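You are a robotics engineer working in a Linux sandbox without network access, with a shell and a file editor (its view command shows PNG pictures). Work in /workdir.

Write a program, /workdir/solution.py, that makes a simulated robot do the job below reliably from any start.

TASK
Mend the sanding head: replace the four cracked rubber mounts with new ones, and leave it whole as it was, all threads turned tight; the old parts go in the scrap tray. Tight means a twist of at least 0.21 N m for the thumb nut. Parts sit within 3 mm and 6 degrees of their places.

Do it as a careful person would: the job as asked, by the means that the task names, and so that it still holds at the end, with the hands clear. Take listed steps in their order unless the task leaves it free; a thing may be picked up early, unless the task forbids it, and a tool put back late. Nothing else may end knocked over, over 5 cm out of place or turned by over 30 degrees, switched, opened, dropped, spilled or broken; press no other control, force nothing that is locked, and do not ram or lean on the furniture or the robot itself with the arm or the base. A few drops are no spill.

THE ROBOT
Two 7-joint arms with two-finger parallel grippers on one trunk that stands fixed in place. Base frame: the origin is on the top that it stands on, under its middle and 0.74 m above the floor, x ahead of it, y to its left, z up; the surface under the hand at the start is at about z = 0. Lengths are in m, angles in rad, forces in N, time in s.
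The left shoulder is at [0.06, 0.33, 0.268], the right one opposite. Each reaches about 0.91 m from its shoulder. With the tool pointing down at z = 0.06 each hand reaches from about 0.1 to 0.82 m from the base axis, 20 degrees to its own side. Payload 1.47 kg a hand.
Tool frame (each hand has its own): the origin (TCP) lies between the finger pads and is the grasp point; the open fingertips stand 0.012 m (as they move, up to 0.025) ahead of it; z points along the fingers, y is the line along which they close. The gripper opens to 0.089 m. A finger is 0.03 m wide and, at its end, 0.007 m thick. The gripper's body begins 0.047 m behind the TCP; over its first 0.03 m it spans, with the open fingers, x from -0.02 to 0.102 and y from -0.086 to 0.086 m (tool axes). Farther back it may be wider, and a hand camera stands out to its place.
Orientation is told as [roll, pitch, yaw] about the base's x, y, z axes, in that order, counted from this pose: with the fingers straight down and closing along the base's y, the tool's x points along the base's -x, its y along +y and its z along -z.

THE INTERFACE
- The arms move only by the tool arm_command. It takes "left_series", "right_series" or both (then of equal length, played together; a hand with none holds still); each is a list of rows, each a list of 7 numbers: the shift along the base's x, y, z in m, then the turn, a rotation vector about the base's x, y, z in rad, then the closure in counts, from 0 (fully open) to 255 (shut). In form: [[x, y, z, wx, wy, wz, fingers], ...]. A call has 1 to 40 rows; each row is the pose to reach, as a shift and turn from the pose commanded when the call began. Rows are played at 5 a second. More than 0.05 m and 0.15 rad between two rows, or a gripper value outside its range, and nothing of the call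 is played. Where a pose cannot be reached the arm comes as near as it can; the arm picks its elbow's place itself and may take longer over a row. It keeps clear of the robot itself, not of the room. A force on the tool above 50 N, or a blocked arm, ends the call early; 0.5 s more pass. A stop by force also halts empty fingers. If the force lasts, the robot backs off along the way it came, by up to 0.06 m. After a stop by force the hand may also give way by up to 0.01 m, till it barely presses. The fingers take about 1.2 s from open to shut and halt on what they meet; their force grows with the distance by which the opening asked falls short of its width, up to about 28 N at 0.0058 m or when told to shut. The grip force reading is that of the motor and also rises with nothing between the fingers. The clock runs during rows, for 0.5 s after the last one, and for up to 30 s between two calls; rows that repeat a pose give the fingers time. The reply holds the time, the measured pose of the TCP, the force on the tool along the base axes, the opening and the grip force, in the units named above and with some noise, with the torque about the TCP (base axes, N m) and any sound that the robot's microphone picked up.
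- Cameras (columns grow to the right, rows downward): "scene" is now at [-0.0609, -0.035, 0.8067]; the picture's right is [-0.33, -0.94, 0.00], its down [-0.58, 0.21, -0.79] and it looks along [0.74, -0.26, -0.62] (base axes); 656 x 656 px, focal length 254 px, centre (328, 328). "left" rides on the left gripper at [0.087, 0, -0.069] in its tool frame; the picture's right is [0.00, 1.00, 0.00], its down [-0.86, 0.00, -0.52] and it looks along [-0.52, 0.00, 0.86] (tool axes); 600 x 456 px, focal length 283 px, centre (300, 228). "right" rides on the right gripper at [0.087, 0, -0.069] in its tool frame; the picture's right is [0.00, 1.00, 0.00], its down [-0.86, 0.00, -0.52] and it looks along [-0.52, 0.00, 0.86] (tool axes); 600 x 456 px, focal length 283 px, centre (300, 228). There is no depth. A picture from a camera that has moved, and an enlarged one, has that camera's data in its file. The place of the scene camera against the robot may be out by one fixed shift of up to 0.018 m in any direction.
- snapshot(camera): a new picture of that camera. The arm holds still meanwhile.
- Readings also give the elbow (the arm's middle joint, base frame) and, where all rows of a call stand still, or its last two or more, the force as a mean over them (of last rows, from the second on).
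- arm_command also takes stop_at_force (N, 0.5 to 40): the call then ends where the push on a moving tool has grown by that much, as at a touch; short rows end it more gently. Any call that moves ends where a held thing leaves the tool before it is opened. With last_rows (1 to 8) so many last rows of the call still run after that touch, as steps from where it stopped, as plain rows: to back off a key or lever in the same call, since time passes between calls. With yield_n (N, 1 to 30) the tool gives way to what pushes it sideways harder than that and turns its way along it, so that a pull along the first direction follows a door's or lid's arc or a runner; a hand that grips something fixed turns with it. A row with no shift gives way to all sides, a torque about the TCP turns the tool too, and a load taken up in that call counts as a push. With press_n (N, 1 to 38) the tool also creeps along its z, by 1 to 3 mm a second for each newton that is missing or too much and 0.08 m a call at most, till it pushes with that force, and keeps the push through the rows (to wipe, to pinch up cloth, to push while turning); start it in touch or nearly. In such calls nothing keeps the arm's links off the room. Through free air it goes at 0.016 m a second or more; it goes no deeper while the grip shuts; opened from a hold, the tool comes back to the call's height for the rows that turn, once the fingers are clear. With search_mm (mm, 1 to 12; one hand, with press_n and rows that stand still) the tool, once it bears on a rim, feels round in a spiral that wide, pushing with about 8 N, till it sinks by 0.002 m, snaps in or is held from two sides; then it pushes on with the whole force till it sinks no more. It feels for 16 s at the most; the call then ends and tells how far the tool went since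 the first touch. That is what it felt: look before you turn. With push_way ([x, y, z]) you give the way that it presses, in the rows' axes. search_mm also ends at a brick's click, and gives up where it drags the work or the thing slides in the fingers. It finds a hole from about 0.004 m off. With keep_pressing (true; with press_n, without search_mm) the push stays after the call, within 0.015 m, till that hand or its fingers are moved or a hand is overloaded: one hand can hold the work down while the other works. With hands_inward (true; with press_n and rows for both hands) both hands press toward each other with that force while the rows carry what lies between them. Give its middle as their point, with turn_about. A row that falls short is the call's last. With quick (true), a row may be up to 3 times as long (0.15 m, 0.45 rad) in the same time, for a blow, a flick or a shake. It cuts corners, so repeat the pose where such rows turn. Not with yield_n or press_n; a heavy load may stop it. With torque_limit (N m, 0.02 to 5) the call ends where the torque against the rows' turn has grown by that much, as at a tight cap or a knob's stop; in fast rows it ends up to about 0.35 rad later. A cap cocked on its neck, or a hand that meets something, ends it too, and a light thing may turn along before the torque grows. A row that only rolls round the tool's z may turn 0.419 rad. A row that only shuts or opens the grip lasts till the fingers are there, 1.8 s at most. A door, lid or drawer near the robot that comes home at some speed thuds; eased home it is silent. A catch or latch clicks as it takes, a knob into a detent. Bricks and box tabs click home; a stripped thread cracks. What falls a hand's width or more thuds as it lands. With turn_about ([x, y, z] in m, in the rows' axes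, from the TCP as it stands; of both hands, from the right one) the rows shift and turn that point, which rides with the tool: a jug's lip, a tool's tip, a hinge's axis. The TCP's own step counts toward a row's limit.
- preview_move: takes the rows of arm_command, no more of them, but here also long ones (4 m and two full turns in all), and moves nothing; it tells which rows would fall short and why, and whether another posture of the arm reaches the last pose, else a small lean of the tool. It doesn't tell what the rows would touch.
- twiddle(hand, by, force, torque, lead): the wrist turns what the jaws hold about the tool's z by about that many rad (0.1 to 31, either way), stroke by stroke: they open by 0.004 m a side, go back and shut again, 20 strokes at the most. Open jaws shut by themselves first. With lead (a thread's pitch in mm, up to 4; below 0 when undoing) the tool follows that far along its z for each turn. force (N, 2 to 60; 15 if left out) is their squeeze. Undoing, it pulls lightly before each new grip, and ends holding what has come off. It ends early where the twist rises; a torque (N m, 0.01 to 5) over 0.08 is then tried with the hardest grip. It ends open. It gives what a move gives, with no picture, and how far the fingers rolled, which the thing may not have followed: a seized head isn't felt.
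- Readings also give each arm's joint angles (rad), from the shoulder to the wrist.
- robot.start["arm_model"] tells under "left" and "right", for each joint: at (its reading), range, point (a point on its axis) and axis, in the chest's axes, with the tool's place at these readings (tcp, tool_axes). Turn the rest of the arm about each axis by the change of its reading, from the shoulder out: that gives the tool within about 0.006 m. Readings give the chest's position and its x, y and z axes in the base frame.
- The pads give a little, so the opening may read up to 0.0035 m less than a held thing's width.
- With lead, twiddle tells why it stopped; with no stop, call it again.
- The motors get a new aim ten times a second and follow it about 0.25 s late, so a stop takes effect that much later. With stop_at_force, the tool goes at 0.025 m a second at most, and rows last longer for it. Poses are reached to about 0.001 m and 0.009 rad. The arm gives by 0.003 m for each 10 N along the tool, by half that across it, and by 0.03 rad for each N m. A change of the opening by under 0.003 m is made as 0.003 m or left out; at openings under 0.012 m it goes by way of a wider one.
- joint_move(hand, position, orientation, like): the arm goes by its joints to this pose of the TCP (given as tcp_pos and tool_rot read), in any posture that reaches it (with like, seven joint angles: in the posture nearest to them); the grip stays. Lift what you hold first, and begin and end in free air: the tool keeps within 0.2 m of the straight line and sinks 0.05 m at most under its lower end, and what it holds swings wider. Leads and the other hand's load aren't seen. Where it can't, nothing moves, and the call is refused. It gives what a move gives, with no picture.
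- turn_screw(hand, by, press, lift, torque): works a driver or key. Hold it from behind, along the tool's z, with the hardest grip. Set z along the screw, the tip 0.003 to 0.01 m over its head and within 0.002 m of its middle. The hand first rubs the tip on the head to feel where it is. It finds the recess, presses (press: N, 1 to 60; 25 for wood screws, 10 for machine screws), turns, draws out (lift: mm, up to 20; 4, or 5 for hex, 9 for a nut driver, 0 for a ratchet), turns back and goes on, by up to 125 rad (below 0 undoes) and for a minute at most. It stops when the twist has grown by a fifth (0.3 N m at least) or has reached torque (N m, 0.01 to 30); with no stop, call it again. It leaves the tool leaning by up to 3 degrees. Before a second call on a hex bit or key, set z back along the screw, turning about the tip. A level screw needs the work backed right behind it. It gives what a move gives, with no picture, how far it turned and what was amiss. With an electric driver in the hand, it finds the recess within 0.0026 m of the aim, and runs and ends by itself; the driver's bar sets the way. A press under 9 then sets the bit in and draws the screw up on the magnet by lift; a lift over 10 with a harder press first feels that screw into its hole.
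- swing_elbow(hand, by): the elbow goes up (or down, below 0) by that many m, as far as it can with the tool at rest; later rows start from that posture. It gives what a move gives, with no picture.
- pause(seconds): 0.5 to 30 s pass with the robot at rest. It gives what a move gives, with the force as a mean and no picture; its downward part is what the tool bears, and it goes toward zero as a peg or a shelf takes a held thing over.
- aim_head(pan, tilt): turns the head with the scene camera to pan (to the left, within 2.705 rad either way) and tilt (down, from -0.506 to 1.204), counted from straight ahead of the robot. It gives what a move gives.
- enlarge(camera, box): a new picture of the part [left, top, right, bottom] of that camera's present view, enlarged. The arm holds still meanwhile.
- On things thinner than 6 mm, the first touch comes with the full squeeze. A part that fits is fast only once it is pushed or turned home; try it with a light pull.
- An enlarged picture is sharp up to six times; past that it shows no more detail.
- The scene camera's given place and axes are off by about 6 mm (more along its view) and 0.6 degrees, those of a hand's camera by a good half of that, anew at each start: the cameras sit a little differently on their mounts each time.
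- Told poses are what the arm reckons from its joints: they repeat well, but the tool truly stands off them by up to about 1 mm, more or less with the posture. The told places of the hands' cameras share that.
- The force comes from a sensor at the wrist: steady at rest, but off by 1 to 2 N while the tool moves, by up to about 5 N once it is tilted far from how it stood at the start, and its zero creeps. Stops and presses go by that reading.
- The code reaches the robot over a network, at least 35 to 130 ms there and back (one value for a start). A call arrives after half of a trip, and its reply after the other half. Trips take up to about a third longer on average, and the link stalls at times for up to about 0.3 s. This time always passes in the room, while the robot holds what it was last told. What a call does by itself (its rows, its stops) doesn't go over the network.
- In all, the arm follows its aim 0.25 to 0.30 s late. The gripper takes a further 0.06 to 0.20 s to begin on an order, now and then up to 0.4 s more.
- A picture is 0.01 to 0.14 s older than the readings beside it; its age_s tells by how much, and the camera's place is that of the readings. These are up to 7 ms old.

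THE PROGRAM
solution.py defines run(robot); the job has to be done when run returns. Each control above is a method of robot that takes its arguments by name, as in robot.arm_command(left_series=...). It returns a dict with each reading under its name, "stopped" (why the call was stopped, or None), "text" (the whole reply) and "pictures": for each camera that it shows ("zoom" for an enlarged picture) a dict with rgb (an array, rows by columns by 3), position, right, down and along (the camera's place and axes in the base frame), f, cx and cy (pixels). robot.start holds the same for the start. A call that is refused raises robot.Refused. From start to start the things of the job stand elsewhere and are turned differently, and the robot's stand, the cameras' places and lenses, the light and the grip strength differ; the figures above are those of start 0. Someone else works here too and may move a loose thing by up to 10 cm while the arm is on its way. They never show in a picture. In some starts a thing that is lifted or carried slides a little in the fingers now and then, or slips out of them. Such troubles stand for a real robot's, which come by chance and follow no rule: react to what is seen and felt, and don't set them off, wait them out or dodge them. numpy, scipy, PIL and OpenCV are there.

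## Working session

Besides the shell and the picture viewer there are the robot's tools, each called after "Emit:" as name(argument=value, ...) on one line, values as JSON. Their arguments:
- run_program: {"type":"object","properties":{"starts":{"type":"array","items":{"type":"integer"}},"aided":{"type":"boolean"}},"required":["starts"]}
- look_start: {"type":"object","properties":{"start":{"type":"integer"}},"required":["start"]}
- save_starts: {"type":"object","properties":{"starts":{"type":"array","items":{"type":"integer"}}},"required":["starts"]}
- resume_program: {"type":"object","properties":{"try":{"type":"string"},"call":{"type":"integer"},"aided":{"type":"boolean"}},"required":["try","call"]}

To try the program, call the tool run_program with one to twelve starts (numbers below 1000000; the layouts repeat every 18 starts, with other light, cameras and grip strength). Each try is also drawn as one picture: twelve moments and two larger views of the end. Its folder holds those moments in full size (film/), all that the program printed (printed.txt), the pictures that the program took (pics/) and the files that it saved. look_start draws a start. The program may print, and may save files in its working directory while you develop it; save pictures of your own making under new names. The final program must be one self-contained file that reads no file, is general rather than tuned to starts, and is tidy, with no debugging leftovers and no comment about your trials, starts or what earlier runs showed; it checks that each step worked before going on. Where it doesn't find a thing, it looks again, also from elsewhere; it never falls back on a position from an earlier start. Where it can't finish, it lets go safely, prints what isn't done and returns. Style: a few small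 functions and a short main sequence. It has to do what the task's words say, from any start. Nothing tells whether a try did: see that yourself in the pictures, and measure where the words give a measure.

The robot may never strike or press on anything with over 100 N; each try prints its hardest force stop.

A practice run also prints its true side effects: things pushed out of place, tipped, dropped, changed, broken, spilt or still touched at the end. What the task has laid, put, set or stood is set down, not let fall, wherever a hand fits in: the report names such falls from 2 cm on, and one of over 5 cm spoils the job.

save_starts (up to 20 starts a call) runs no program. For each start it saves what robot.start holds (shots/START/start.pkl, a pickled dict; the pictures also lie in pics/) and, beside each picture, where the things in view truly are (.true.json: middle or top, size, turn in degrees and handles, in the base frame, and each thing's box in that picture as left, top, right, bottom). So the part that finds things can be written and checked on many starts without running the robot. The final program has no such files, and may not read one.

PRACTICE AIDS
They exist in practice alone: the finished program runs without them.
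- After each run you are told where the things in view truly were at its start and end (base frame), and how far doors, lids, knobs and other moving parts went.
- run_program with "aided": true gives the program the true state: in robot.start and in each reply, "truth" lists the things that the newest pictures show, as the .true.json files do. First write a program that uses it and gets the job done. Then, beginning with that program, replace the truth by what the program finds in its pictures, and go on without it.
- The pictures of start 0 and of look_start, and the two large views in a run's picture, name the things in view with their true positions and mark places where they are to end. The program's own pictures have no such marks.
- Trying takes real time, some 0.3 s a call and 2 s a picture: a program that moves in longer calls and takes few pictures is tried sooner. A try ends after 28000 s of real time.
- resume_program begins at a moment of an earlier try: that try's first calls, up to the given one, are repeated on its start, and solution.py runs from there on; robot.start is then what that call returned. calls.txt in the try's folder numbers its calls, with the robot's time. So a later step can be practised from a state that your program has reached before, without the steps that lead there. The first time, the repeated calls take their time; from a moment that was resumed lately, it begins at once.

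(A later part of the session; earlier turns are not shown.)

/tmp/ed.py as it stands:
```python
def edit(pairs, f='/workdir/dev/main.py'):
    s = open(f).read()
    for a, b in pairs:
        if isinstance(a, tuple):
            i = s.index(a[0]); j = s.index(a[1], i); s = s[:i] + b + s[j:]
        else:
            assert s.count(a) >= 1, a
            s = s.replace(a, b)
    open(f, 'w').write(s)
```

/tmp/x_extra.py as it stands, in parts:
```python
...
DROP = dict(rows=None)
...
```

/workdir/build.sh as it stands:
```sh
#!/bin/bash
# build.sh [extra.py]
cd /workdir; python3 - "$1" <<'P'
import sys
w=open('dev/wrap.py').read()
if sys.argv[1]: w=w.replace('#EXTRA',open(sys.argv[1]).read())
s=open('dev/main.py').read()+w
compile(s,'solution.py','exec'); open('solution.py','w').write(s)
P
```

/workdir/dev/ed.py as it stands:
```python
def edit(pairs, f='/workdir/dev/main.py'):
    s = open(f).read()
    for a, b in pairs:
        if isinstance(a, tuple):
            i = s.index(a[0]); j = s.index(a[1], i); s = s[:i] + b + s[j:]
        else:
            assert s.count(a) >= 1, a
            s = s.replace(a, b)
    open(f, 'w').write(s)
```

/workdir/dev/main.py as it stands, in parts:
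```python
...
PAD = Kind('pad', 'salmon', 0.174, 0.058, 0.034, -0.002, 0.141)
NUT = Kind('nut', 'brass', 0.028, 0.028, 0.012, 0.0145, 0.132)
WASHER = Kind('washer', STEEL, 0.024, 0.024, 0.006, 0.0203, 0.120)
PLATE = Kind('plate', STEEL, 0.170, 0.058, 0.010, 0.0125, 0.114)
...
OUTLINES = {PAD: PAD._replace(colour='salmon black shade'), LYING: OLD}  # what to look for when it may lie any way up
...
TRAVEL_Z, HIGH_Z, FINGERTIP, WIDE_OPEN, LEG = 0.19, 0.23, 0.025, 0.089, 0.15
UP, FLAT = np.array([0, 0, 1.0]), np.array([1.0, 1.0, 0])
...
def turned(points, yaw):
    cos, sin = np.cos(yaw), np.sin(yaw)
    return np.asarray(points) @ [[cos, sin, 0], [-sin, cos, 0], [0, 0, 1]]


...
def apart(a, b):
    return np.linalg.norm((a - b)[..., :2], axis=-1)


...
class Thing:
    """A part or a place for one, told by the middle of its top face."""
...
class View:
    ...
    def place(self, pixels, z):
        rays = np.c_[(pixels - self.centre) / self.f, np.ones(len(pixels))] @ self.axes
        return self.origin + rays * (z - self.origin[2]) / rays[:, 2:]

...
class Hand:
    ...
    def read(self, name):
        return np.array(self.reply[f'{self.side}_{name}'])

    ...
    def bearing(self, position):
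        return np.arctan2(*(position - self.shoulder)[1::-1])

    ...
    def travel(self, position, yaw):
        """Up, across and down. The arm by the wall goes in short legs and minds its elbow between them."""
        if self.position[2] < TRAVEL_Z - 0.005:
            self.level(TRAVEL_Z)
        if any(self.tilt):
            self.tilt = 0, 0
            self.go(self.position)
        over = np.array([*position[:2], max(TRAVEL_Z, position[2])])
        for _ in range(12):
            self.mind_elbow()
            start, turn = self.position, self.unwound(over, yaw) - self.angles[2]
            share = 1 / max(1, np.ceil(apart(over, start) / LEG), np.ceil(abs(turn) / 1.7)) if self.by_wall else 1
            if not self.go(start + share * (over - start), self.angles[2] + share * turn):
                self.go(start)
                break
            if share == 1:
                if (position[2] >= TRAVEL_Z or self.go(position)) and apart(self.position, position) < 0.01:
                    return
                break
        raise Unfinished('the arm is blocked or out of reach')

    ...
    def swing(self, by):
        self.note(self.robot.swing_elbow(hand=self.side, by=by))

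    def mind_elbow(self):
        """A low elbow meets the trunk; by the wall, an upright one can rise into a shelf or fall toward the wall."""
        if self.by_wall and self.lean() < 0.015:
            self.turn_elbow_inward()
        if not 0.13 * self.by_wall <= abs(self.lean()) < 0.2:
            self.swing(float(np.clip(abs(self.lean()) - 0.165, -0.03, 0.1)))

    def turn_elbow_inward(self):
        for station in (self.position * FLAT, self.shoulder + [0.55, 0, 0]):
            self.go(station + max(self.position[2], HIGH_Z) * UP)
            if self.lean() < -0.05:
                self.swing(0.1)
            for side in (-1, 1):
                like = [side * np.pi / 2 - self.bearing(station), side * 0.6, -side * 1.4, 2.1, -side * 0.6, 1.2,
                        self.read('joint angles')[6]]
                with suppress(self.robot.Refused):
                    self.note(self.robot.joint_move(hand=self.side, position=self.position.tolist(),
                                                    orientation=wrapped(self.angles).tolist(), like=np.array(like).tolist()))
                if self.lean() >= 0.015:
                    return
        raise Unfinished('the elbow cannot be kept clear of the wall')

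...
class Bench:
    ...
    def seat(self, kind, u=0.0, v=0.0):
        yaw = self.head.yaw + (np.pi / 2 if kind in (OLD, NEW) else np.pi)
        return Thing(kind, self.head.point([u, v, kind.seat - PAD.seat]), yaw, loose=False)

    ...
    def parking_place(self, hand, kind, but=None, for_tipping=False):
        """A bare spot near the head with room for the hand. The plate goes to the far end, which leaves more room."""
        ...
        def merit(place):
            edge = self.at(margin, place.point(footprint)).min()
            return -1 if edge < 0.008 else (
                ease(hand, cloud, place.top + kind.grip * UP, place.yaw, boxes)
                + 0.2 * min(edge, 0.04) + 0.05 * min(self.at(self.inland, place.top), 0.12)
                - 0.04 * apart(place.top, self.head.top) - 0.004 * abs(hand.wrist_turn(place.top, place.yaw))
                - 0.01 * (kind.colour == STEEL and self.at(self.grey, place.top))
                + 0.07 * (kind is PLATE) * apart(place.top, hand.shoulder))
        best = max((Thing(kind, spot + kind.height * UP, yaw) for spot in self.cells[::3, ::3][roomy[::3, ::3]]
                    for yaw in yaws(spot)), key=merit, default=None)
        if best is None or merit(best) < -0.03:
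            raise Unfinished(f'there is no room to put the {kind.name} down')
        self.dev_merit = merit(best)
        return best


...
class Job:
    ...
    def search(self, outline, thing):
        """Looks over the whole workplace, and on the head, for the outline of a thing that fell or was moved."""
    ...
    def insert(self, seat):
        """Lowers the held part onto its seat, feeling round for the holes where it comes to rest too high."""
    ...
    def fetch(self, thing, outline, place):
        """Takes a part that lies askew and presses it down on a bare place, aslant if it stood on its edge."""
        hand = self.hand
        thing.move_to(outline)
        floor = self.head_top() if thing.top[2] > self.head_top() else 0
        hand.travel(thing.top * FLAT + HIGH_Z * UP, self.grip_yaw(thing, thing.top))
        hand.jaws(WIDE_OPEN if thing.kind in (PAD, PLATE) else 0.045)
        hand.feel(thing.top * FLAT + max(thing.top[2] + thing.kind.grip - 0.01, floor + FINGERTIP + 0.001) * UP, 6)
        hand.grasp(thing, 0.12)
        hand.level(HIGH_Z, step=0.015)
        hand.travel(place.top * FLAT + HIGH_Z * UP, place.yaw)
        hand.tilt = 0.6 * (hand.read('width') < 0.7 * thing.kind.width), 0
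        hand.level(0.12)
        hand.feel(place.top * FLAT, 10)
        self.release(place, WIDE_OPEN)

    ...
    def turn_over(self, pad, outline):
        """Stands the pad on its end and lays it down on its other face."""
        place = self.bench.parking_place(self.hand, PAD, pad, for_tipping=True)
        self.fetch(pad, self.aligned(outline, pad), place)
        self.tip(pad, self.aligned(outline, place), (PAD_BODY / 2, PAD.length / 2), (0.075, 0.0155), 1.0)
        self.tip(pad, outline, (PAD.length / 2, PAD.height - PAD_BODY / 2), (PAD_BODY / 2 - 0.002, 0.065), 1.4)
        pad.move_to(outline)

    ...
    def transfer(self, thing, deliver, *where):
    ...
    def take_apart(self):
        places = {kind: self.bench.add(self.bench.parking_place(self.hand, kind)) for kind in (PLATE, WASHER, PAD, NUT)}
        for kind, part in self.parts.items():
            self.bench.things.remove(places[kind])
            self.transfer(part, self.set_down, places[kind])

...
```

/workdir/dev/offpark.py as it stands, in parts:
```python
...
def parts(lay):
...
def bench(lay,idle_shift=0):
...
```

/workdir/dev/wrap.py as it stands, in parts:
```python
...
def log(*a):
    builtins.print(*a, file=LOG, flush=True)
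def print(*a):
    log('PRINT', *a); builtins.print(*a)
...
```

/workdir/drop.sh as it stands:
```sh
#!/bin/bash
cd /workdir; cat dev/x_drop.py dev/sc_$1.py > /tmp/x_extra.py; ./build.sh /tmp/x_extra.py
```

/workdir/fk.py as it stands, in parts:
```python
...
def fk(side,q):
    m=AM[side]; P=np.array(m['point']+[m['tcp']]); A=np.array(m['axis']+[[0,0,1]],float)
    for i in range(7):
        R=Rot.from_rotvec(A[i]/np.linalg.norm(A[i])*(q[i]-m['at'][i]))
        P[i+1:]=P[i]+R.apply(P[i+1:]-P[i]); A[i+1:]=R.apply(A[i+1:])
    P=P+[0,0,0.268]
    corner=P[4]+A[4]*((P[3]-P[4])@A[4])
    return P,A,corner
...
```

```bash
cd /workdir; cat fk.py | head -40; cat > elb.py <<'P'
"""elb.py run a b: elbow relative to the shoulder in head axes"""
import re,sys,glob,numpy as np,pickle
sys.path.insert(0,'/workdir'); from fk import fk
np.set_printoptions(precision=2,suppress=True)
for d in sorted(glob.glob('runs/'+sys.argv[1]+'*')):
    left=int(d.split('start')[1])%18 not in (0,4,5,8,11,13,16,17)
    if not left: continue
    rows=[]
    for l in open(d+'/log.txt'):
        m=re.search(r'q=\[([^\]]*)\]',l)
        if not m: continue
        n=int(l.split()[0]); q=np.array(m.group(1).split(),float); p=np.array(re.search(r'p=\[([^\]]*)\]',l).group(1).split(),float)
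        P,A,c=fk('left',q); sh=np.array([.06,.33,0])
        if np.linalg.norm(P[7]-p)>.03: continue
        R=np.array([[1,1,0],[-1,1,0],[0,0,2**.5]])/2**.5; dd=p-sh; b=np.arctan2(dd[1],dd[0]); e=P[3]-sh; lean=-(-np.sin(b)*e[0]+np.cos(b)*e[1])
        rows.append((n,R@dd,R@e,lean,'leant' in l,l.split()[1]))
    if len(sys.argv)>2:
        for n,t,e,lean,hit,w in rows:
            if int(sys.argv[2])<=n<=int(sys.argv[3]) and w!='pause': print(n,w,'tcp',t,'r%.2f'%np.hypot(*t[:2]),'elbow',e,'lean %.2f'%lean,'HIT'*hit)
    else:
        n,t,e,lean,hit,w=max(rows[12:],key=lambda r:r[2][1]); n2,t2,e2,*_=min(rows,key=lambda r:r[2][0])
        print(d[5:],'max v at',n,w,'tcp',t,'elbow',e,'| min u',n2,t2,e2,'| lean max %.2f'%max(r[3] for r in rows))
P
python3 elb.py 023_start15 105 123; python3 elb.py 023_start15 62 72; python3 elb.py 021; python3 elb.py 022
```

```text
import pickle, numpy as np
from scipy.spatial.transform import Rotation as Rot
np.set_printoptions(precision=3,suppress=True,linewidth=200)
AM=pickle.load(open('/workdir/shots/0/start.pkl','rb'))['arm_model']
def fk(side,q):
    m=AM[side]; P=np.array(m['point']+[m['tcp']]); A=np.array(m['axis']+[[0,0,1]],float)
    for i in range(7):
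        R=Rot.from_rotvec(A[i]/np.linalg.norm(A[i])*(q[i]-m['at'][i]))
        P[i+1:]=P[i]+R.apply(P[i+1:]-P[i]); A[i+1:]=R.apply(A[i+1:])
    P=P+[0,0,0.268]
    corner=P[4]+A[4]*((P[3]-P[4])@A[4])
    return P,A,corner
def uvz(p,Y): return np.array([p[0]*np.cos(Y)+p[1]*np.sin(Y),-p[0]*np.sin(Y)+p[1]*np.cos(Y),p[2]])
if __name__=='__main__':
  Y=np.pi/4
  for tag,q in [('hit',[-1.225,-0.567,0.522,2.089,0.267,1.555]),('hit',[-0.878,-0.822,0.346,2.079,0.255,1.845]),('hit',[-0.984,-0.813,0.424,2.135,0.304,1.766]),('hit',[-0.888,-0.621,0.475,2.086,0.26,1.63]),('hit',[-0.773,-0.698,0.41,2.229,0.239,1.536]),('hit',[-1.29,-0.654,0.316,2.187,0.182,1.581]),
   ('start',[-1.84,-0.68,0.38,2.18,0.24,1.6]),('start',[-0.95,-0.87,0.35,2.08,0.28,1.89]),('start',[-1.08,-0.97,0.38,2.2,0.33,1.87]),
   ('ok',[-1.223,-0.103,1.023,1.805,0.086,1.389]),('ok',[-1.112,0.005,1.147,1.976,-0.009,1.166]),('ok',[-1.112,-0.122,0.846,2.213,0.108,1.009]),('ok',[-1.534,-0.241,1.23,2.201,0.264,1.038]),('ok',[-0.663,-0.178,0.375,2.108,0.11,1.162]),('ok',[-0.597,-0.04,0.33,2.258,0.079,0.923])]:
    P,A,c=fk('left',q+[0]); print(tag,'elbow',uvz(P[3],Y),'corner',uvz(c,Y),'wrist',uvz(P[4],Y),'tcp',uvz(P[7],Y),'j4axis',uvz(A[3],Y))
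105 swing_e tcp [ 0.47 -0.28  0.27] r0.55 elbow [ 0.06 -0.18  0.5 ] lean 0.13 
106 arm_com tcp [ 0.35 -0.26  0.25] r0.44 elbow [-0.06 -0.14  0.52] lean 0.15 
107 arm_com tcp [ 0.22 -0.25  0.23] r0.33 elbow [-0.18 -0.11  0.48] lean 0.21 
108 swing_e tcp [ 0.22 -0.25  0.23] r0.33 elbow [-0.15 -0.05  0.52] lean 0.15 
109 arm_com tcp [ 0.1  -0.23  0.21] r0.25 elbow [-0.23  0.04  0.45] lean 0.20 
110 arm_com tcp [-0.03 -0.22  0.19] r0.22 elbow [-0.23  0.15  0.38] lean 0.25 
113 arm_com tcp [-0.03 -0.22  0.19] r0.22 elbow [-0.23  0.15  0.38] lean 0.25 
114 arm_com tcp [-0.03 -0.22  0.19] r0.22 elbow [-0.23  0.15  0.38] lean 0.25 
115 swing_e tcp [-0.03 -0.22  0.19] r0.22 elbow [-0.23  0.15  0.38] lean 0.25 
116 arm_com tcp [-0.02 -0.27  0.19] r0.27 elbow [-0.29  0.04  0.33] lean 0.29 
117 arm_com tcp [-0.02 -0.27  0.11] r0.27 elbow [-0.29  0.06  0.3 ] lean 0.29 
118 arm_com tcp [-0.02 -0.27  0.08] r0.27 elbow [-0.21  0.08  0.46] lean 0.21 
119 arm_com tcp [-0.02 -0.27  0.08] r0.27 elbow [-0.18  0.08  0.49] lean 0.19 
120 arm_com tcp [-0.02 -0.27  0.19] r0.27 elbow [-0.2   0.12  0.46] lean 0.21 
121 swing_e tcp [-0.02 -0.27  0.19] r0.27 elbow [-0.14  0.13  0.5 ] lean 0.15 
122 arm_com tcp [-0.02 -0.23  0.19] r0.23 elbow [-0.07  0.19  0.49] lean 0.09 HIT
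123 arm_com tcp [-0.02 -0.27  0.19] r0.27 elbow [-0.07  0.14  0.52] lean 0.08 
62 swing_e tcp [ 0.37 -0.23  0.19] r0.44 elbow [-0.03 -0.15  0.52] lean 0.14 
63 arm_com tcp [ 0.25 -0.27  0.2 ] r0.37 elbow [-0.15 -0.13  0.49] lean 0.20 
64 swing_e tcp [ 0.25 -0.27  0.2 ] r0.37 elbow [-0.13 -0.09  0.52] lean 0.15 
65 arm_com tcp [ 0.13 -0.31  0.22] r0.34 elbow [-0.21 -0.05  0.48] lean 0.21 
66 swing_e tcp [ 0.13 -0.31  0.22] r0.34 elbow [-0.16 -0.01  0.52] lean 0.15 
67 arm_com tcp [ 0.   -0.36  0.23] r0.36 elbow [-0.19  0.02  0.5 ] lean 0.19 
68 arm_com tcp [ 0.   -0.36  0.23] r0.36 elbow [0.03 0.11 0.54] lean -0.03 HIT
69 arm_com tcp [ 0.   -0.36  0.22] r0.36 elbow [0.06 0.1  0.54] lean -0.06 HIT
70 arm_com tcp [ 0.   -0.36  0.22] r0.36 elbow [0.06 0.1  0.54] lean -0.06 
71 arm_com tcp [ 0.   -0.36  0.22] r0.36 elbow [0.25 0.11 0.38] lean -0.26 HIT
72 arm_com tcp [ 0.01 -0.37  0.23] r0.37 elbow [0.23 0.17 0.35] lean -0.23 HIT
021_start21 max v at 178 arm_com tcp [ 0.08 -0.25  0.19] elbow [-0.19  0.08  0.49] | min u 453 [ 0.01 -0.25  0.19] [-0.29  0.03  0.32] | lean max 0.29
021_start30 max v at 438 arm_com tcp [ 0.   -0.3   0.19] elbow [-0.24  0.05  0.44] | min u 441 [ 0.   -0.36  0.19] [-0.27 -0.04  0.38] | lean max 0.29
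021_start33 max v at 64 arm_com tcp [ 0.03 -0.25  0.19] elbow [-0.16  0.13  0.48] | min u 430 [ 0.04 -0.25  0.19] [-0.29 -0.01  0.33] | lean max 0.29
021_start38 max v at 411 arm_com tcp [ 0.35 -0.23  0.23] elbow [0.   0.   0.57] | min u 381 [ 0.01 -0.34  0.19] [-0.27 -0.03  0.38] | lean max 0.28
021_start43 max v at 413 arm_com tcp [ 0.35 -0.23  0.23] elbow [0.   0.   0.57] | min u 383 [ 0.01 -0.34  0.19] [-0.27 -0.02  0.39] | lean max 0.29
022_start1 max v at 16 arm_com tcp [ 0.34 -0.23  0.21] elbow [-0.06 -0.1   0.54] | min u 45 [ 0.18 -0.26  0.19] [-0.23 -0.18  0.34] | lean max 0.29
022_start15 max v at 18 arm_com tcp [ 0.33 -0.23  0.21] elbow [-0.06 -0.09  0.54] | min u 68 [ 0.14 -0.3   0.19] [-0.24 -0.18  0.29] | lean max 0.29
022_start3 max v at 17 arm_com tcp [ 0.34 -0.22  0.21] elbow [-0.05 -0.09  0.55] | min u 47 [ 0.15 -0.27  0.19] [-0.24 -0.17  0.32] | lean max 0.29
```

```bash
cd /workdir; python3 - <<'P'
import sys; sys.path.insert(0,'dev')
from ed import edit
edit([
(("    def mind_elbow(self):","    def turn_elbow_inward"),'''    def mind_elbow(self, goal):
        """A low elbow meets the trunk; by the wall, an upright one can rise into a shelf or fall toward the wall."""
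        if self.by_wall and self.lean() < 0.015:
            self.turn_elbow_inward()
        if self.by_wall and self.lean() < (0.13 if apart(goal, self.shoulder) > 0.32 else 0.21):
            self.swing(-0.03)
        elif abs(self.lean()) > 0.245:
            self.swing(max(0.02, 0.45 - self.read('elbow')[2]))

'''),
("self.mind_elbow()","self.mind_elbow(over)"),
("by=by))\n\n    def mind","by=float(by)))\n\n    def mind"),
("        for _ in range(12):\n            self.mind_elbow","        for _ in range(12 if apart(over, self.shoulder) > (0.23 if self.by_wall else 0.18) else 0):\n            self.mind_elbow"),
("""            return thing.top * FLAT + max(TRAVEL_Z, thing.top[2] + 0.08) * UP \\
                + turned([0.08 - 0.4 * thing.kind.width, 0, 0], yaw)
""","""            reach = thing.top * FLAT + turned([0.08 - 0.4 * thing.kind.width, 0, 0], yaw) - hand.shoulder
            return hand.shoulder + reach * max(1, 0.27 / apart(reach, 0)) + max(TRAVEL_Z, thing.top[2] + 0.08) * UP
"""),
("""        hand.tilt = 0.6 * (hand.read('width') < 0.7 * thing.kind.width), 0
""","""        if hand.read('width') < 0.7 * thing.kind.width:
            hand.tilt = np.copysign(0.6, np.sin(place.yaw - hand.bearing(place.top))), 0
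"""),
("(PLATE, WASHER, PAD, NUT)}","(PLATE, PAD, WASHER, NUT)}"),
("        self.dev_merit = merit(best)\n",""),
])
P
python3 - <<'P'
import numpy as np
from scipy.spatial.transform import Rotation as R
for yaw in (1.5,-1.5,2.5):
    print(yaw, R.from_euler('xyz',[np.copysign(.6,np.sin(yaw-0)),0,yaw]).apply([0,0,1]))
P
cat > dev/sc_flip.py <<'P'
DROP['plan'] = lambda thing: None
def take_apart(s):
    pad = s.parts[PAD]; h = s.hand
    s.transfer(pad, s.set_down, s.bench.parking_place(h, PAD, pad))
    log('DROP pad staged by turning over')
    s.turn_over(pad, Thing(OUTLINES[PAD], pad.top)); pad.lost = True
    s.transfer(pad, s.insert, s.bench.seat(PAD)); log('DELIVERED')
Job.take_apart = take_apart
Job.scrap_old_mounts = Job.fit_new_mounts = Job.put_together = _nothing
P
./drop.sh flip
```

```text
1.5 [ 0.56322804 -0.03994123  0.82533561]
-1.5 [0.56322804 0.03994123 0.82533561]
2.5 [0.33792279 0.45235971 0.82533561]
```

Emit:
run_program(starts=[1,12,15,0,11,8], aided=true)

```text
start 1: the program ran to its end; ended at 585 s after 333 calls; force stops 0; side effects: none; picture: runs/024_start1/film.png
truly, at the start (base frame, m): new rubber mount middle [0.467, 0.289, 0.028], turned 52.0 degrees; new rubber mount middle [0.432, 0.317, 0.028], turned 52.0 degrees; new rubber mount middle [0.396, 0.345, 0.028], turned 52.0 degrees; new rubber mount middle [0.361, 0.372, 0.028], turned 52.0 degrees; pad plate middle [0.484, 0.435, 0.109], turned 45.0 degrees; sanding pad middle [0.484, 0.435, 0.124], turned 45.0 degrees; cracked rubber mount middle [0.453, 0.378, 0.092], turned 45.0 degrees; cracked rubber mount middle [0.428, 0.404, 0.092], turned 45.0 degrees; cracked rubber mount middle [0.515, 0.492, 0.092], turned 45.0 degrees; scrap tray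 top [0.656, 0.525, 0.004], turned 38.0 degrees; leaflet middle [0.371, 0.578, 0.133], turned 46.0 degrees; leaflet middle [-0.006, 0.459, 0.811], turned 45.0 degrees
truly, at the end (base frame, m): new rubber mount middle [0.467, 0.289, 0.028], turned 52.0 degrees; new rubber mount middle [0.432, 0.317, 0.028], turned 52.0 degrees; new rubber mount middle [0.361, 0.372, 0.028], turned 52.0 degrees; sanding pad middle [0.484, 0.435, 0.124], turned 45.0 degrees; leaflet middle [0.371, 0.578, 0.133], turned 46.0 degrees; spares block middle [0.401, 0.315, 0.008], turned 52.0 degrees; scrap tray middle [0.656, 0.525, 0.015], turned 38.0 degrees; walnut panel middle [0.647, 0.732, 0.047], turned 45.0 degrees; panel rack middle [0.7, 0.679, 0.012], turned 45.0 degrees

start 12: the program ran to its end; ended at 494 s after 291 calls; force stops 0; side effects: none; picture: runs/024_start12/film.png
truly, at the start (base frame, m): new rubber mount middle [0.477, 0.208, 0.028], turned 36.0 degrees; new rubber mount middle [0.45, 0.244, 0.028], turned 36.0 degrees; new rubber mount middle [0.424, 0.28, 0.028], turned 36.0 degrees; new rubber mount middle [0.397, 0.317, 0.028], turned 36.0 degrees; pad plate middle [0.484, 0.435, 0.109], turned 45.0 degrees; sanding pad middle [0.484, 0.435, 0.124], turned 45.0 degrees; cracked rubber mount middle [0.515, 0.492, 0.092], turned 45.0 degrees; scrap tray top [0.639, 0.505, 0.004], turned 32.0 degrees; leaflet middle [0.295, 0.709, 0.133], turned 42.0 degrees; spares block middle [0.421, 0.25, 0.008], turned 36.0 degrees
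truly, at the end (base frame, m): new rubber mount middle [0.477, 0.208, 0.028], turned 36.0 degrees; new rubber mount middle [0.45, 0.244, 0.028], turned 36.0 degrees; new rubber mount middle [0.424, 0.28, 0.028], turned 36.0 degrees; sanding pad middle [0.484, 0.435, 0.124], turned 45.0 degrees; spares block middle [0.421, 0.25, 0.008], turned 36.0 degrees; scrap tray middle [0.639, 0.505, 0.015], turned 32.0 degrees; leaflet middle [0.295, 0.709, 0.133], turned 42.0 degrees

start 15: the program ran to its end; ended at 473 s after 285 calls; force stops 0; side effects: none; picture: runs/024_start15/film.png
truly, at the start (base frame, m): new rubber mount middle [0.541, 0.259, 0.028], turned 67.0 degrees; new rubber mount middle [0.5, 0.276, 0.028], turned 67.0 degrees; new rubber mount middle [0.458, 0.294, 0.028], turned 67.0 degrees; new rubber mount middle [0.417, 0.311, 0.028], turned 67.0 degrees; pad plate middle [0.484, 0.435, 0.109], turned 45.0 degrees; sanding pad middle [0.484, 0.435, 0.124], turned 45.0 degrees; cracked rubber mount middle [0.453, 0.378, 0.092], turned 45.0 degrees; cracked rubber mount middle [0.428, 0.404, 0.092], turned 45.0 degrees; cracked rubber mount middle [0.515, 0.491, 0.092], turned 45.0 degrees; scrap tray top [0.667, 0.485, 0.004], turned -42.0 degrees; leaflet middle [0.369, 0.593, 0.133], turned 41.0 degrees; spares block middle [0.471, 0.266, 0.008], turned 67.0 degrees; scrap tray middle [0.667, 0.485, 0.015], turned -42.0 degrees
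truly, at the end (base frame, m): new rubber mount middle [0.541, 0.259, 0.028], turned 67.0 degrees; new rubber mount middle [0.5, 0.276, 0.028], turned 67.0 degrees; new rubber mount middle [0.458, 0.294, 0.028], turned 67.0 degrees; sanding pad middle [0.484, 0.435, 0.124], turned 45.0 degrees; leaflet middle [0.369, 0.593, 0.133], turned 41.0 degrees; spares block middle [0.471, 0.266, 0.008], turned 67.0 degrees; scrap tray middle [0.667, 0.485, 0.015], turned -42.0 degrees

start 0: the program ran to its end; ended at 420 s after 234 calls; force stops 0; side effects: none; picture: runs/024_start0/film.png
truly, at the start (base frame, m): new rubber mount middle [0.39, -0.343, 0.028], turned -35.0 degrees; new rubber mount middle [0.416, -0.307, 0.028], turned -35.0 degrees; new rubber mount middle [0.442, -0.27, 0.028], turned -35.0 degrees; new rubber mount middle [0.469, -0.233, 0.028], turned -35.0 degrees; pad plate middle [0.506, -0.414, 0.109], turned -45.0 degrees; sanding pad middle [0.506, -0.414, 0.124], turned -45.0 degrees; cracked rubber mount middle [0.449, -0.383, 0.092], turned -45.0 degrees; cracked rubber mount middle [0.474, -0.357, 0.092], turned -45.0 degrees; cracked rubber mount middle [0.537, -0.47, 0.092], turned -45.0 degrees; scrap tray top [0.667, -0.493, 0.004], turned 127.0 degrees; spares block middle [0.413, -0.277, 0.008], turned -35.0 degrees; leaflet middle [0.743, -0.223, 0.133], turned -38.0 degrees; scrap tray middle [0.667, -0.493, 0.015], turned 127.0 degrees
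truly, at the end (base frame, m): new rubber mount middle [0.39, -0.343, 0.028], turned -35.0 degrees; new rubber mount middle [0.416, -0.307, 0.028], turned -35.0 degrees; new rubber mount middle [0.442, -0.27, 0.028], turned -35.0 degrees; new rubber mount middle [0.469, -0.233, 0.028], turned -35.0 degrees; pad plate middle [0.506, -0.414, 0.109], turned -45.0 degrees; sanding pad middle [0.506, -0.414, 0.124], turned -45.0 degrees; cracked rubber mount middle [0.474, -0.357, 0.092], turned -45.0 degrees; scrap tray top [0.667, -0.493, 0.004], turned 127.0 degrees; spares block middle [0.413, -0.277, 0.008], turned -35.0 degrees; scrap tray middle [0.667, -0.493, 0.015], turned 127.0 degrees; leaflet middle [0.743, -0.223, 0.133], turned -38.0 degrees; walnut panel middle [0.696, -0.682, 0.047], turned -45.0 degrees; walnut panel middle [0.803, -0.576, 0.047], turned -45.0 degrees; panel rack middle [0.75, -0.629, 0.012], turned -45.0 degrees; cross bar middle [0.659, -0.734, 0.015], turned -45.0 degrees; cross bar middle [0.622, -0.771, 0.015], turned -45.0 degrees

start 11: the program ran to its end; ended at 714 s after 391 calls; force stops 0; side effects: none; picture: runs/024_start11/film.png
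truly, at the start (base frame, m): new rubber mount middle [0.353, -0.331, 0.028], turned -45.0 degrees; new rubber mount middle [0.385, -0.299, 0.028], turned -45.0 degrees; new rubber mount middle [0.416, -0.267, 0.028], turned -45.0 degrees; new rubber mount middle [0.448, -0.236, 0.028], turned -45.0 degrees; pad plate middle [0.506, -0.414, 0.109], turned -45.0 degrees; sanding pad middle [0.506, -0.414, 0.124], turned -45.0 degrees; cracked rubber mount middle [0.449, -0.383, 0.092], turned -45.0 degrees; cracked rubber mount middle [0.474, -0.357, 0.092], turned -45.0 degrees; cracked rubber mount middle [0.537, -0.47, 0.092], turned -45.0 degrees; scrap tray top [0.593, -0.554, 0.004], turned 147.0 degrees; spares block middle [0.386, -0.269, 0.008], turned -45.0 degrees; leaflet middle [0.693, -0.246, 0.133], turned -46.0 degrees
truly, at the end (base frame, m): new rubber mount middle [0.353, -0.331, 0.028], turned -45.0 degrees; new rubber mount middle [0.385, -0.299, 0.028], turned -45.0 degrees; new rubber mount middle [0.416, -0.267, 0.028], turned -45.0 degrees; new rubber mount middle [0.448, -0.236, 0.028], turned -45.0 degrees; pad plate middle [0.506, -0.414, 0.109], turned -45.0 degrees; thick washer middle [0.506, -0.414, 0.117], turned -45.0 degrees; thumb nut middle [0.506, -0.414, 0.126], turned -45.0 degrees; sanding pad middle [0.199, -0.278, 0.017], turned 155.0 degrees; cracked rubber mount middle [0.449, -0.383, 0.092], turned -45.0 degrees; cracked rubber mount middle [0.474, -0.357, 0.092], turned -45.0 degrees; spares block middle [0.386, -0.269, 0.008], turned -45.0 degrees; leaflet middle [0.693, -0.246, 0.133], turned -46.0 degrees; scrap tray middle [0.593, -0.554, 0.015], turned 147.0 degrees
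Stopped: the arm is blocked or out of reach. Not done: take apart,  nothing,  nothing,  nothing

start 8: the program ran to its end; ended at 503 s after 272 calls; force stops 0; side effects: none; picture: runs/024_start8/film.png
truly, at the start (base frame, m): new rubber mount middle [0.378, -0.437, 0.028], turned -36.0 degrees; new rubber mount middle [0.404, -0.401, 0.028], turned -36.0 degrees; new rubber mount middle [0.431, -0.364, 0.028], turned -36.0 degrees; new rubber mount middle [0.457, -0.328, 0.028], turned -36.0 degrees; pad plate middle [0.541, -0.449, 0.109], turned -45.0 degrees; sanding pad middle [0.541, -0.449, 0.124], turned -45.0 degrees; cracked rubber mount middle [0.484, -0.418, 0.092], turned -45.0 degrees; cracked rubber mount middle [0.572, -0.506, 0.092], turned -45.0 degrees; scrap tray top [0.46, -0.563, 0.004], turned -124.0 degrees; spares block middle [0.401, -0.371, 0.008], turned -36.0 degrees; scrap tray middle [0.46, -0.563, 0.015], turned -124.0 degrees; leaflet middle [0.699, -0.292, 0.133], turned -48.0 degrees
truly, at the end (base frame, m): new rubber mount middle [0.378, -0.437, 0.028], turned -36.0 degrees; new rubber mount middle [0.404, -0.401, 0.028], turned -36.0 degrees; new rubber mount middle [0.431, -0.364, 0.028], turned -36.0 degrees; new rubber mount middle [0.457, -0.328, 0.028], turned -36.0 degrees; pad plate middle [0.541, -0.449, 0.109], turned -45.0 degrees; sanding pad middle [0.541, -0.449, 0.124], turned 135.0 degrees; scrap tray top [0.46, -0.563, 0.004], turned -124.0 degrees; leaflet middle [0.699, -0.292, 0.133], turned -48.0 degrees; spares block middle [0.401, -0.371, 0.008], turned -36.0 degrees; scrap tray middle [0.46, -0.563, 0.015], turned -124.0 degrees; walnut panel middle [0.767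, -0.682, 0.047], turned -45.0 degrees; walnut panel middle [0.732, -0.718, 0.047], turned -45.0 degrees; walnut panel middle [0.838, -0.612, 0.047], turned -45.0 degrees; panel rack middle [0.785, -0.665, 0.012], turned -45.0 degrees
```

```bash
cd /workdir; python3 dr.py 024 0; python3 elb.py 024
```

```text
== 024_start0
     35 park pad [ 0.005 -0.145] 180 r 0.39
  48 DROP pad staged by turning over [ 0.4061 -0.5213  0.0615]
     48 park pad [-0.355  0.065] 177 r 0.32
     52 spot pad score 0.91 share 0.95 err [-0.8 -0. ] yaw -0.2 tilt 0 moved 0.8
     52 FETCH pad [ 0.4058 -0.5207  0.034 ]
     67 fetched
     71 spot pad score 0.86 share 0.76 err [-0.3 -0.5] yaw -0.4 tilt 0 moved 0.4
     71 TIP pad [ 0.3007 -0.1175  0.034 ] 2.2973568619106186 ((0.0135, 0.087), (0.075, 0.0155), 1.0)
     84 TIP pad [ 0.3007 -0.1175  0.034 ] 2.2973568619106186 ((0.087, 0.020500000000000004), (0.0115, 0.065), 1.4)
     99 SEARCH pad
     126 spot pad score 0.85 share 0.04 err [-0.6  5.4] yaw -0.1 tilt 180 moved 31.3
     126 FOUND pad [ 0.2994 -0.1116  0.034 ] err [-0.6  5.4] yaw -0.1 tilt 180
     136 NOSPOT pad score 0.00 share 0.04 err [-0.6  5.4] yaw -0.1 tilt 180 moved 0.0
     136 park pad [ 0.005 -0.145] 180 r 0.39
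     136 FETCH pad [ 0.2994 -0.1116  0.0321]
     151 fetched
     155 NOSPOT pad score 0.00 share 0.04 err [-4.2  2.3] yaw -0.2 tilt 180 moved 0.0
     155 park pad [-0.355  0.065] 177 r 0.32
     159 spot pad score 0.90 share 0.66 err [ 1.6 -1.8] yaw -0.4 tilt 180 moved 7.2
     159 FETCH pad [ 0.4058 -0.5207  0.034 ]
     174 fetched
     178 spot pad score 0.88 share 0.36 err [-0.2  4.3] yaw 0.1 tilt 180 moved 7.0
     178 TIP pad [ 0.2988 -0.1107  0.034 ] 2.2875251846789673 ((0.0135, 0.087), (0.075, 0.0155), 1.0)
     191 TIP pad [ 0.2988 -0.1107  0.034 ] 2.2875251846789673 ((0.087, 0.020500000000000004), (0.0115, 0.065), 1.4)
     209 spot pad score 0.95 share 1.00 err [ 0.4 -0.1] yaw -0.1 tilt 0 moved 0.6
     232 DELIVERED
     234 END calls 234 real 261
== 024_start1
     48 park pad [ 0.005 -0.16 ] 180 r 0.54
  64 DROP pad staged by turning over [0.6018 0.326  0.0622]
     64 park pad [-0.385 -0.13 ] -29 r 0.36
     68 spot pad score 0.89 share 1.00 err [0.5 0.8] yaw 0.3 tilt 0 moved 1.1
     68 FETCH pad [0.6018 0.326  0.034 ]
     85 fetched
     90 spot pad score 0.95 share 0.89 err [-0.1  0.1] yaw 0.6 tilt 0 moved 0.9
     90 TIP pad [0.3069 0.0701 0.034 ] 0.2893650507706198 ((0.0135, 0.087), (0.075, 0.0155), 1.0)
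     104 TIP pad [0.3069 0.0701 0.034 ] 0.2893650507706198 ((0.087, 0.020500000000000004), (0.0115, 0.065), 1.4)
     118 SEARCH pad
     153 spot pad score 0.73 share 0.06 err [-0.5 -1. ] yaw -1.4 tilt 180 moved 9.6
     153 FOUND pad [0.3065 0.069  0.034 ] err [-0.5 -1. ] yaw -1.4 tilt 180
     165 NOSPOT pad score 0.00 share 0.06 err [-0.5 -1. ] yaw -1.4 tilt 180 moved 0.0
     165 park pad [ 0.005 -0.16 ] 180 r 0.54
     165 FETCH pad [0.3065 0.069  0.0322]
     184 fetched
     188 NOSPOT pad score 0.00 share 0.06 no truth moved 0.0
     188 park pad [-0.385 -0.13 ] -29 r 0.36
     191 NOSPOT pad score 0.36 share 0.06 no truth moved 0.0
     192 SEARCH pad
     216 NOSPOT pad score 0.50 share 0.35 no truth moved 3.9
     220 spot pad score 0.65 share 0.47 no truth moved 7.0
     220 FOUND pad [0.6139 0.3157 0.034 ] no truth
     230 NOSPOT pad score 0.00 share 0.47 err [1.9 0.7] yaw 0.5 tilt 180 moved 0.0
     230 park pad [ 0.005 -0.16 ] 180 r 0.54
     230 FETCH pad [0.6139 0.3157 0.0323]
     245 fetched
     249 NOSPOT pad score 0.00 share 0.47 err [0.8 1. ] yaw 0.3 tilt 180 moved 0.0
     249 park pad [-0.385 -0.13 ] -29 r 0.36
     252 spot pad score 0.52 share 0.39 err [2.7 1.2] yaw 0.5 tilt 180 moved 2.0
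     252 FETCH pad [0.6018 0.326  0.034 ]
     269 fetched
     274 spot pad score 0.89 share 0.67 err [-1.4 -2. ] yaw 0.2 tilt 180 moved 1.8
     274 TIP pad [0.3076 0.069  0.034 ] 0.2996687479818423 ((0.0135, 0.087), (0.075, 0.0155), 1.0)
     288 TIP pad [0.3076 0.069  0.034 ] 0.2996687479818423 ((0.087, 0.020500000000000004), (0.0115, 0.065), 1.4)
     306 spot pad score 0.93 share 1.00 err [0.  0.3] yaw 0.4 tilt 0 moved 1.5
     331 DELIVERED
     333 END calls 333 real 361
== 024_start8
     35 park pad [ 0.185 -0.1  ] 270 r 0.63
  48 DROP pad staged by turning over [ 0.6003 -0.6497  0.062 ]
     48 park pad [-0.37  0.05] 170 r 0.31
     52 spot pad score 0.89 share 1.00 err [-0.5  1.6] yaw -0.1 tilt 0 moved 1.2
     52 FETCH pad [ 0.6003 -0.6506  0.034 ]
     67 fetched
     71 spot pad score 0.81 share 0.75 err [-1.2  1.4] yaw 0.3 tilt 0 moved 1.4
     71 TIP pad [ 0.3138 -0.1506  0.034 ] 2.1877433954558905 ((0.0135, 0.087), (0.075, 0.0155), 1.0)
     84 TIP pad [ 0.3138 -0.1506  0.034 ] 2.1877433954558905 ((0.087, 0.020500000000000004), (0.0115, 0.065), 1.4)
     98 SEARCH pad
     122 spot pad score 0.84 share 0.26 err [0.2 5.6] yaw -0.4 tilt 180 moved 13.9
     122 FOUND pad [ 0.3142 -0.1464  0.034 ] err [0.2 5.6] yaw -0.4 tilt 180
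     132 NOSPOT pad score 0.00 share 0.26 err [0.2 5.6] yaw -0.4 tilt 180 moved 0.0
     132 park pad [ 0.185 -0.1  ] 270 r 0.63
     132 FETCH pad [ 0.3142 -0.1464  0.0327]
     143 SEARCH pad
     165 spot pad score 0.91 share 0.62 err [-0.4 -0.8] yaw -0.6 tilt 180 moved 4.1
     165 FOUND pad [ 0.5986 -0.6528  0.034 ] err [-0.4 -0.8] yaw -0.6 tilt 180
     175 NOSPOT pad score 0.01 share 0.62 err [-0.4 -0.8] yaw -0.6 tilt 180 moved 0.0
     175 park pad [ 0.185 -0.1  ] 270 r 0.63
     175 FETCH pad [ 0.5986 -0.6528  0.0319]
     191 fetched
     195 NOSPOT pad score 0.00 share 0.62 err [0.3 1.4] yaw -0.1 tilt 180 moved 0.0
     195 park pad [-0.37  0.05] 170 r 0.31
     198 spot pad score 0.94 share 0.57 err [2.2 2.4] yaw -0.4 tilt 180 moved 2.1
     198 FETCH pad [ 0.6003 -0.6506  0.034 ]
     213 fetched
     217 spot pad score 0.85 share 0.11 err [1.2 1.8] yaw 0.2 tilt 180 moved 10.4
     217 TIP pad [ 0.3222 -0.1442  0.034 ] 2.185689395727368 ((0.0135, 0.087), (0.075, 0.0155), 1.0)
     230 TIP pad [ 0.3222 -0.1442  0.034 ] 2.185689395727368 ((0.087, 0.020500000000000004), (0.0115, 0.065), 1.4)
     248 spot pad score 0.97 share 1.00 err [-0.9  0.5] yaw -0.2 tilt 0 moved 0.7
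     270 DELIVERED
     272 END calls 272 real 316
== 024_start11
     35 park pad [-0.01  -0.145] 180 r 0.38
  48 DROP pad staged by turning over [ 0.396  -0.5084  0.0615]
     48 park pad [-0.355 -0.01 ] 203 r 0.25
     52 spot pad score 0.88 share 1.00 err [-0.4  0.7] yaw 0.1 tilt 0 moved 1.8
     52 FETCH pad [ 0.3959 -0.509   0.034 ]
     67 fetched
     71 spot pad score 0.69 share 0.80 err [-0.8 -0.5] yaw 0.3 tilt 0 moved 0.2
     71 TIP pad [ 0.2482 -0.1695  0.034 ] 2.7461487486014575 ((0.0135, 0.087), (0.075, 0.0155), 1.0)
     84 TIP pad [ 0.2482 -0.1695  0.034 ] 2.7461487486014575 ((0.087, 0.020500000000000004), (0.0115, 0.065), 1.4)
     98 SEARCH pad
     119 NOSPOT pad score 0.10 share 0.80 no truth moved 0.0
     126 spot pad score 0.64 share 0.48 no truth moved 20.0
     126 FOUND pad [ 0.2477 -0.1638  0.034 ] no truth
     137 NOSPOT pad score 0.00 share 0.48 no truth moved 0.0
     137 park pad [-0.01  -0.145] 180 r 0.38
     137 FETCH pad [ 0.2477 -0.1638  0.0329]
     153 fetched
     157 NOSPOT pad score 0.00 share 0.48 err [-12.1  -9. ] yaw -0.1 tilt 180 moved 0.0
     157 park pad [-0.355 -0.01 ] 203 r 0.25
     163 spot pad score 0.61 share 0.52 err [-3.6  2.3] yaw 0.2 tilt 180 moved 14.1
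     163 FETCH pad [ 0.3959 -0.509   0.034 ]
     178 fetched
     183 spot pad score 0.62 share 0.50 err [3.9 2.4] yaw 0.5 tilt 180 moved 7.9
     183 TIP pad [ 0.2559 -0.1686  0.034 ] 2.749102975370427 ((0.0135, 0.087), (0.075, 0.0155), 1.0)
     193 SEARCH pad
     218 spot pad score 0.65 share 0.50 err [-0.9  4.2] yaw 0.4 tilt 180 moved 21.0
     218 FOUND pad [ 0.2511 -0.1668  0.034 ] err [-0.9  4.2] yaw 0.4 tilt 180
     229 NOSPOT pad score 0.00 share 0.50 err [-0.9  4.2] yaw 0.4 tilt 180 moved 0.0
     229 park pad [-0.01  -0.145] 180 r 0.38
     229 FETCH pad [ 0.2511 -0.1668  0.0329]
     245 fetched
     249 NOSPOT pad score 0.00 share 0.50 err [-18.1 -16. ] yaw -0.1 tilt 180 moved 0.0
     249 park pad [-0.355 -0.01 ] 203 r 0.25
     255 spot pad score 0.88 share 0.67 err [-1.3  3.1] yaw 0.1 tilt 180 moved 25.4
     255 FETCH pad [ 0.3959 -0.509   0.034 ]
     270 fetched
     275 spot pad score 0.64 share 0.00 err [1.1 1.6] yaw 0.3 tilt 180 moved 3.2
     275 TIP pad [ 0.2511 -0.1684  0.034 ] 2.745424645142607 ((0.0135, 0.087), (0.075, 0.0155), 1.0)
     285 SEARCH pad
     310 spot pad score 0.66 share 0.06 err [-0.1  6.2] yaw 0.3 tilt 180 moved 14.6
     310 FOUND pad [ 0.2499 -0.1638  0.034 ] err [-0.1  6.2] yaw 0.3 tilt 180
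     321 NOSPOT pad score 0.00 share 0.06 err [-0.1  6.2] yaw 0.3 tilt 180 moved 0.0
     321 park pad [-0.01  -0.145] 180 r 0.38
     321 FETCH pad [ 0.2499 -0.1638  0.0324]
     337 fetched
     341 NOSPOT pad score 0.00 share 0.06 err [-1.1  2. ] yaw -0.1 tilt 180 moved 0.0
     341 park pad [-0.355 -0.01 ] 203 r 0.25
     344 spot pad score 0.81 share 0.49 err [-0.9  2.8] yaw 0.2 tilt 180 moved 0.8
     344 FETCH pad [ 0.3959 -0.509   0.034 ]
     359 fetched
     364 NOSPOT pad score 0.05 share 0.49 err [ 49.1 108.7] yaw 2.5 tilt 180 moved 0.0
     365 SEARCH pad
     387 spot pad score 0.56 share 0.57 err [6.8 0.8] yaw -0.2 tilt 180 moved 1.3
     387 FOUND pad [ 0.2058 -0.2772  0.034 ] err [6.8 0.8] yaw -0.2 tilt 180
     389 RAISE Unfinished the arm is blocked or out of reach in transfer
     389 PRINT Stopped: the arm is blocked or out of reach. Not done: take apart,  nothing,  nothing,  nothing
     391 END calls 391 real 437
== 024_start12
     55 park pad [0.125 0.125] 180 r 0.51
  72 DROP pad staged by turning over [0.4837 0.6115 0.0617]
     72 park pad [-0.46 -0.16] 14 r 0.40
     76 spot pad score 0.90 share 0.83 err [-0.4 -0. ] yaw 0.2 tilt 0 moved 0.8
     76 FETCH pad [0.4842 0.6116 0.034 ]
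     95 fetched
     99 spot pad score 0.99 share 1.00 err [-0.  -0.2] yaw -0.1 tilt 0 moved 0.1
     99 TIP pad [ 0.274  -0.0042  0.034 ] 1.0452626441610686 ((0.0135, 0.087), (0.075, 0.0155), 1.0)
     113 TIP pad [ 0.274  -0.0042  0.034 ] 1.0452626441610686 ((0.087, 0.020500000000000004), (0.0115, 0.065), 1.4)
     128 SEARCH pad
     168 spot pad score 0.92 share 0.73 no truth moved 22.4
     168 FOUND pad [ 0.2728 -0.0065  0.034 ] no truth
     178 NOSPOT pad score 0.00 share 0.73 no truth moved 0.0
     178 park pad [0.125 0.125] 180 r 0.51
     178 FETCH pad [ 0.2728 -0.0065  0.0332]
     199 fetched
     203 NOSPOT pad score 0.00 share 0.73 no truth moved 0.0
     203 park pad [-0.46 -0.16] 14 r 0.40
     206 spot pad score 0.93 share 0.61 no truth moved 0.8
     206 FETCH pad [0.4842 0.6116 0.034 ]
     225 fetched
     229 spot pad score 0.92 share 0.70 err [-0.6 -2.9] yaw -0.2 tilt 180 moved 1.0
     229 TIP pad [ 0.2744 -0.0049  0.034 ] 1.0431956257081625 ((0.0135, 0.087), (0.075, 0.0155), 1.0)
     243 TIP pad [ 0.2744 -0.0049  0.034 ] 1.0431956257081625 ((0.087, 0.020500000000000004), (0.0115, 0.065), 1.4)
     262 spot pad score 0.97 share 1.00 err [ 0. -0.] yaw -0.4 tilt 0 moved 1.1
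     289 DELIVERED
     291 END calls 291 real 313
== 024_start15
     53 park pad [-0.295 -0.115] 90 r 0.35
  69 DROP pad staged by turning over [0.3572 0.1455 0.0675]
     69 park pad [-0.445 -0.16 ] 17 r 0.39
     73 spot pad score 0.97 share 0.79 err [0.3 0.3] yaw -0.1 tilt 0 moved 0.2
     73 FETCH pad [0.3572 0.1451 0.034 ]
     90 fetched
     94 spot pad score 0.92 share 0.84 err [-0.2  0.7] yaw 0.4 tilt 0 moved 0.5
     94 TIP pad [0.2828 0.0067 0.034 ] 1.0715527984412607 ((0.0135, 0.087), (0.075, 0.0155), 1.0)
     108 TIP pad [0.2828 0.0067 0.034 ] 1.0715527984412607 ((0.087, 0.020500000000000004), (0.0115, 0.065), 1.4)
     123 SEARCH pad
     163 spot pad score 0.89 share 0.64 err [0.9 2.9] yaw -0.7 tilt 180 moved 17.6
     163 FOUND pad [0.2839 0.0099 0.034 ] err [0.9 2.9] yaw -0.7 tilt 180
     174 NOSPOT pad score 0.00 share 0.64 err [0.9 3.9] yaw -0.7 tilt 180 moved 0.0
     174 park pad [-0.295 -0.115] 90 r 0.35
     174 FETCH pad [0.2839 0.0099 0.0317]
     192 fetched
     196 NOSPOT pad score 0.00 share 0.64 err [-0.8  3.1] yaw -0.0 tilt 180 moved 0.0
     196 park pad [-0.445 -0.16 ] 17 r 0.39
     200 spot pad score 0.90 share 0.67 err [ 0.3 -3.4] yaw 0.1 tilt 180 moved 6.6
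     200 FETCH pad [0.3572 0.1451 0.034 ]
     216 fetched
     224 spot pad score 0.87 share 0.68 err [0.6 4. ] yaw -0.5 tilt 180 moved 14.7
     224 TIP pad [0.2976 0.006  0.034 ] 1.0736820824599658 ((0.0135, 0.087), (0.075, 0.0155), 1.0)
     237 TIP pad [0.2976 0.006  0.034 ] 1.0736820824599658 ((0.087, 0.020500000000000004), (0.0115, 0.065), 1.4)
     256 spot pad score 0.92 share 1.00 err [-0.6  0.8] yaw -0.4 tilt 0 moved 1.5
     283 DELIVERED
     285 END calls 285 real 286
024_start1 max v at 104 arm_com tcp [-0.02 -0.35  0.23] elbow [-0.24  0.12  0.4 ] | min u 88 [ 0.02 -0.31  0.19] [-0.27  0.    0.4 ] | lean max 0.28
024_start12 max v at 100 swing_e tcp [-0.1  -0.33  0.19] elbow [-0.22  0.07  0.45] | min u 227 [-0.1  -0.33  0.19] [-0.27  0.05  0.38] | lean max 0.28
024_start15 max v at 165 arm_com tcp [-0.09 -0.33  0.19] elbow [-0.23  0.07  0.44] | min u 218 [-0.09 -0.33  0.19] [-0.27  0.05  0.38] | lean max 0.28
```

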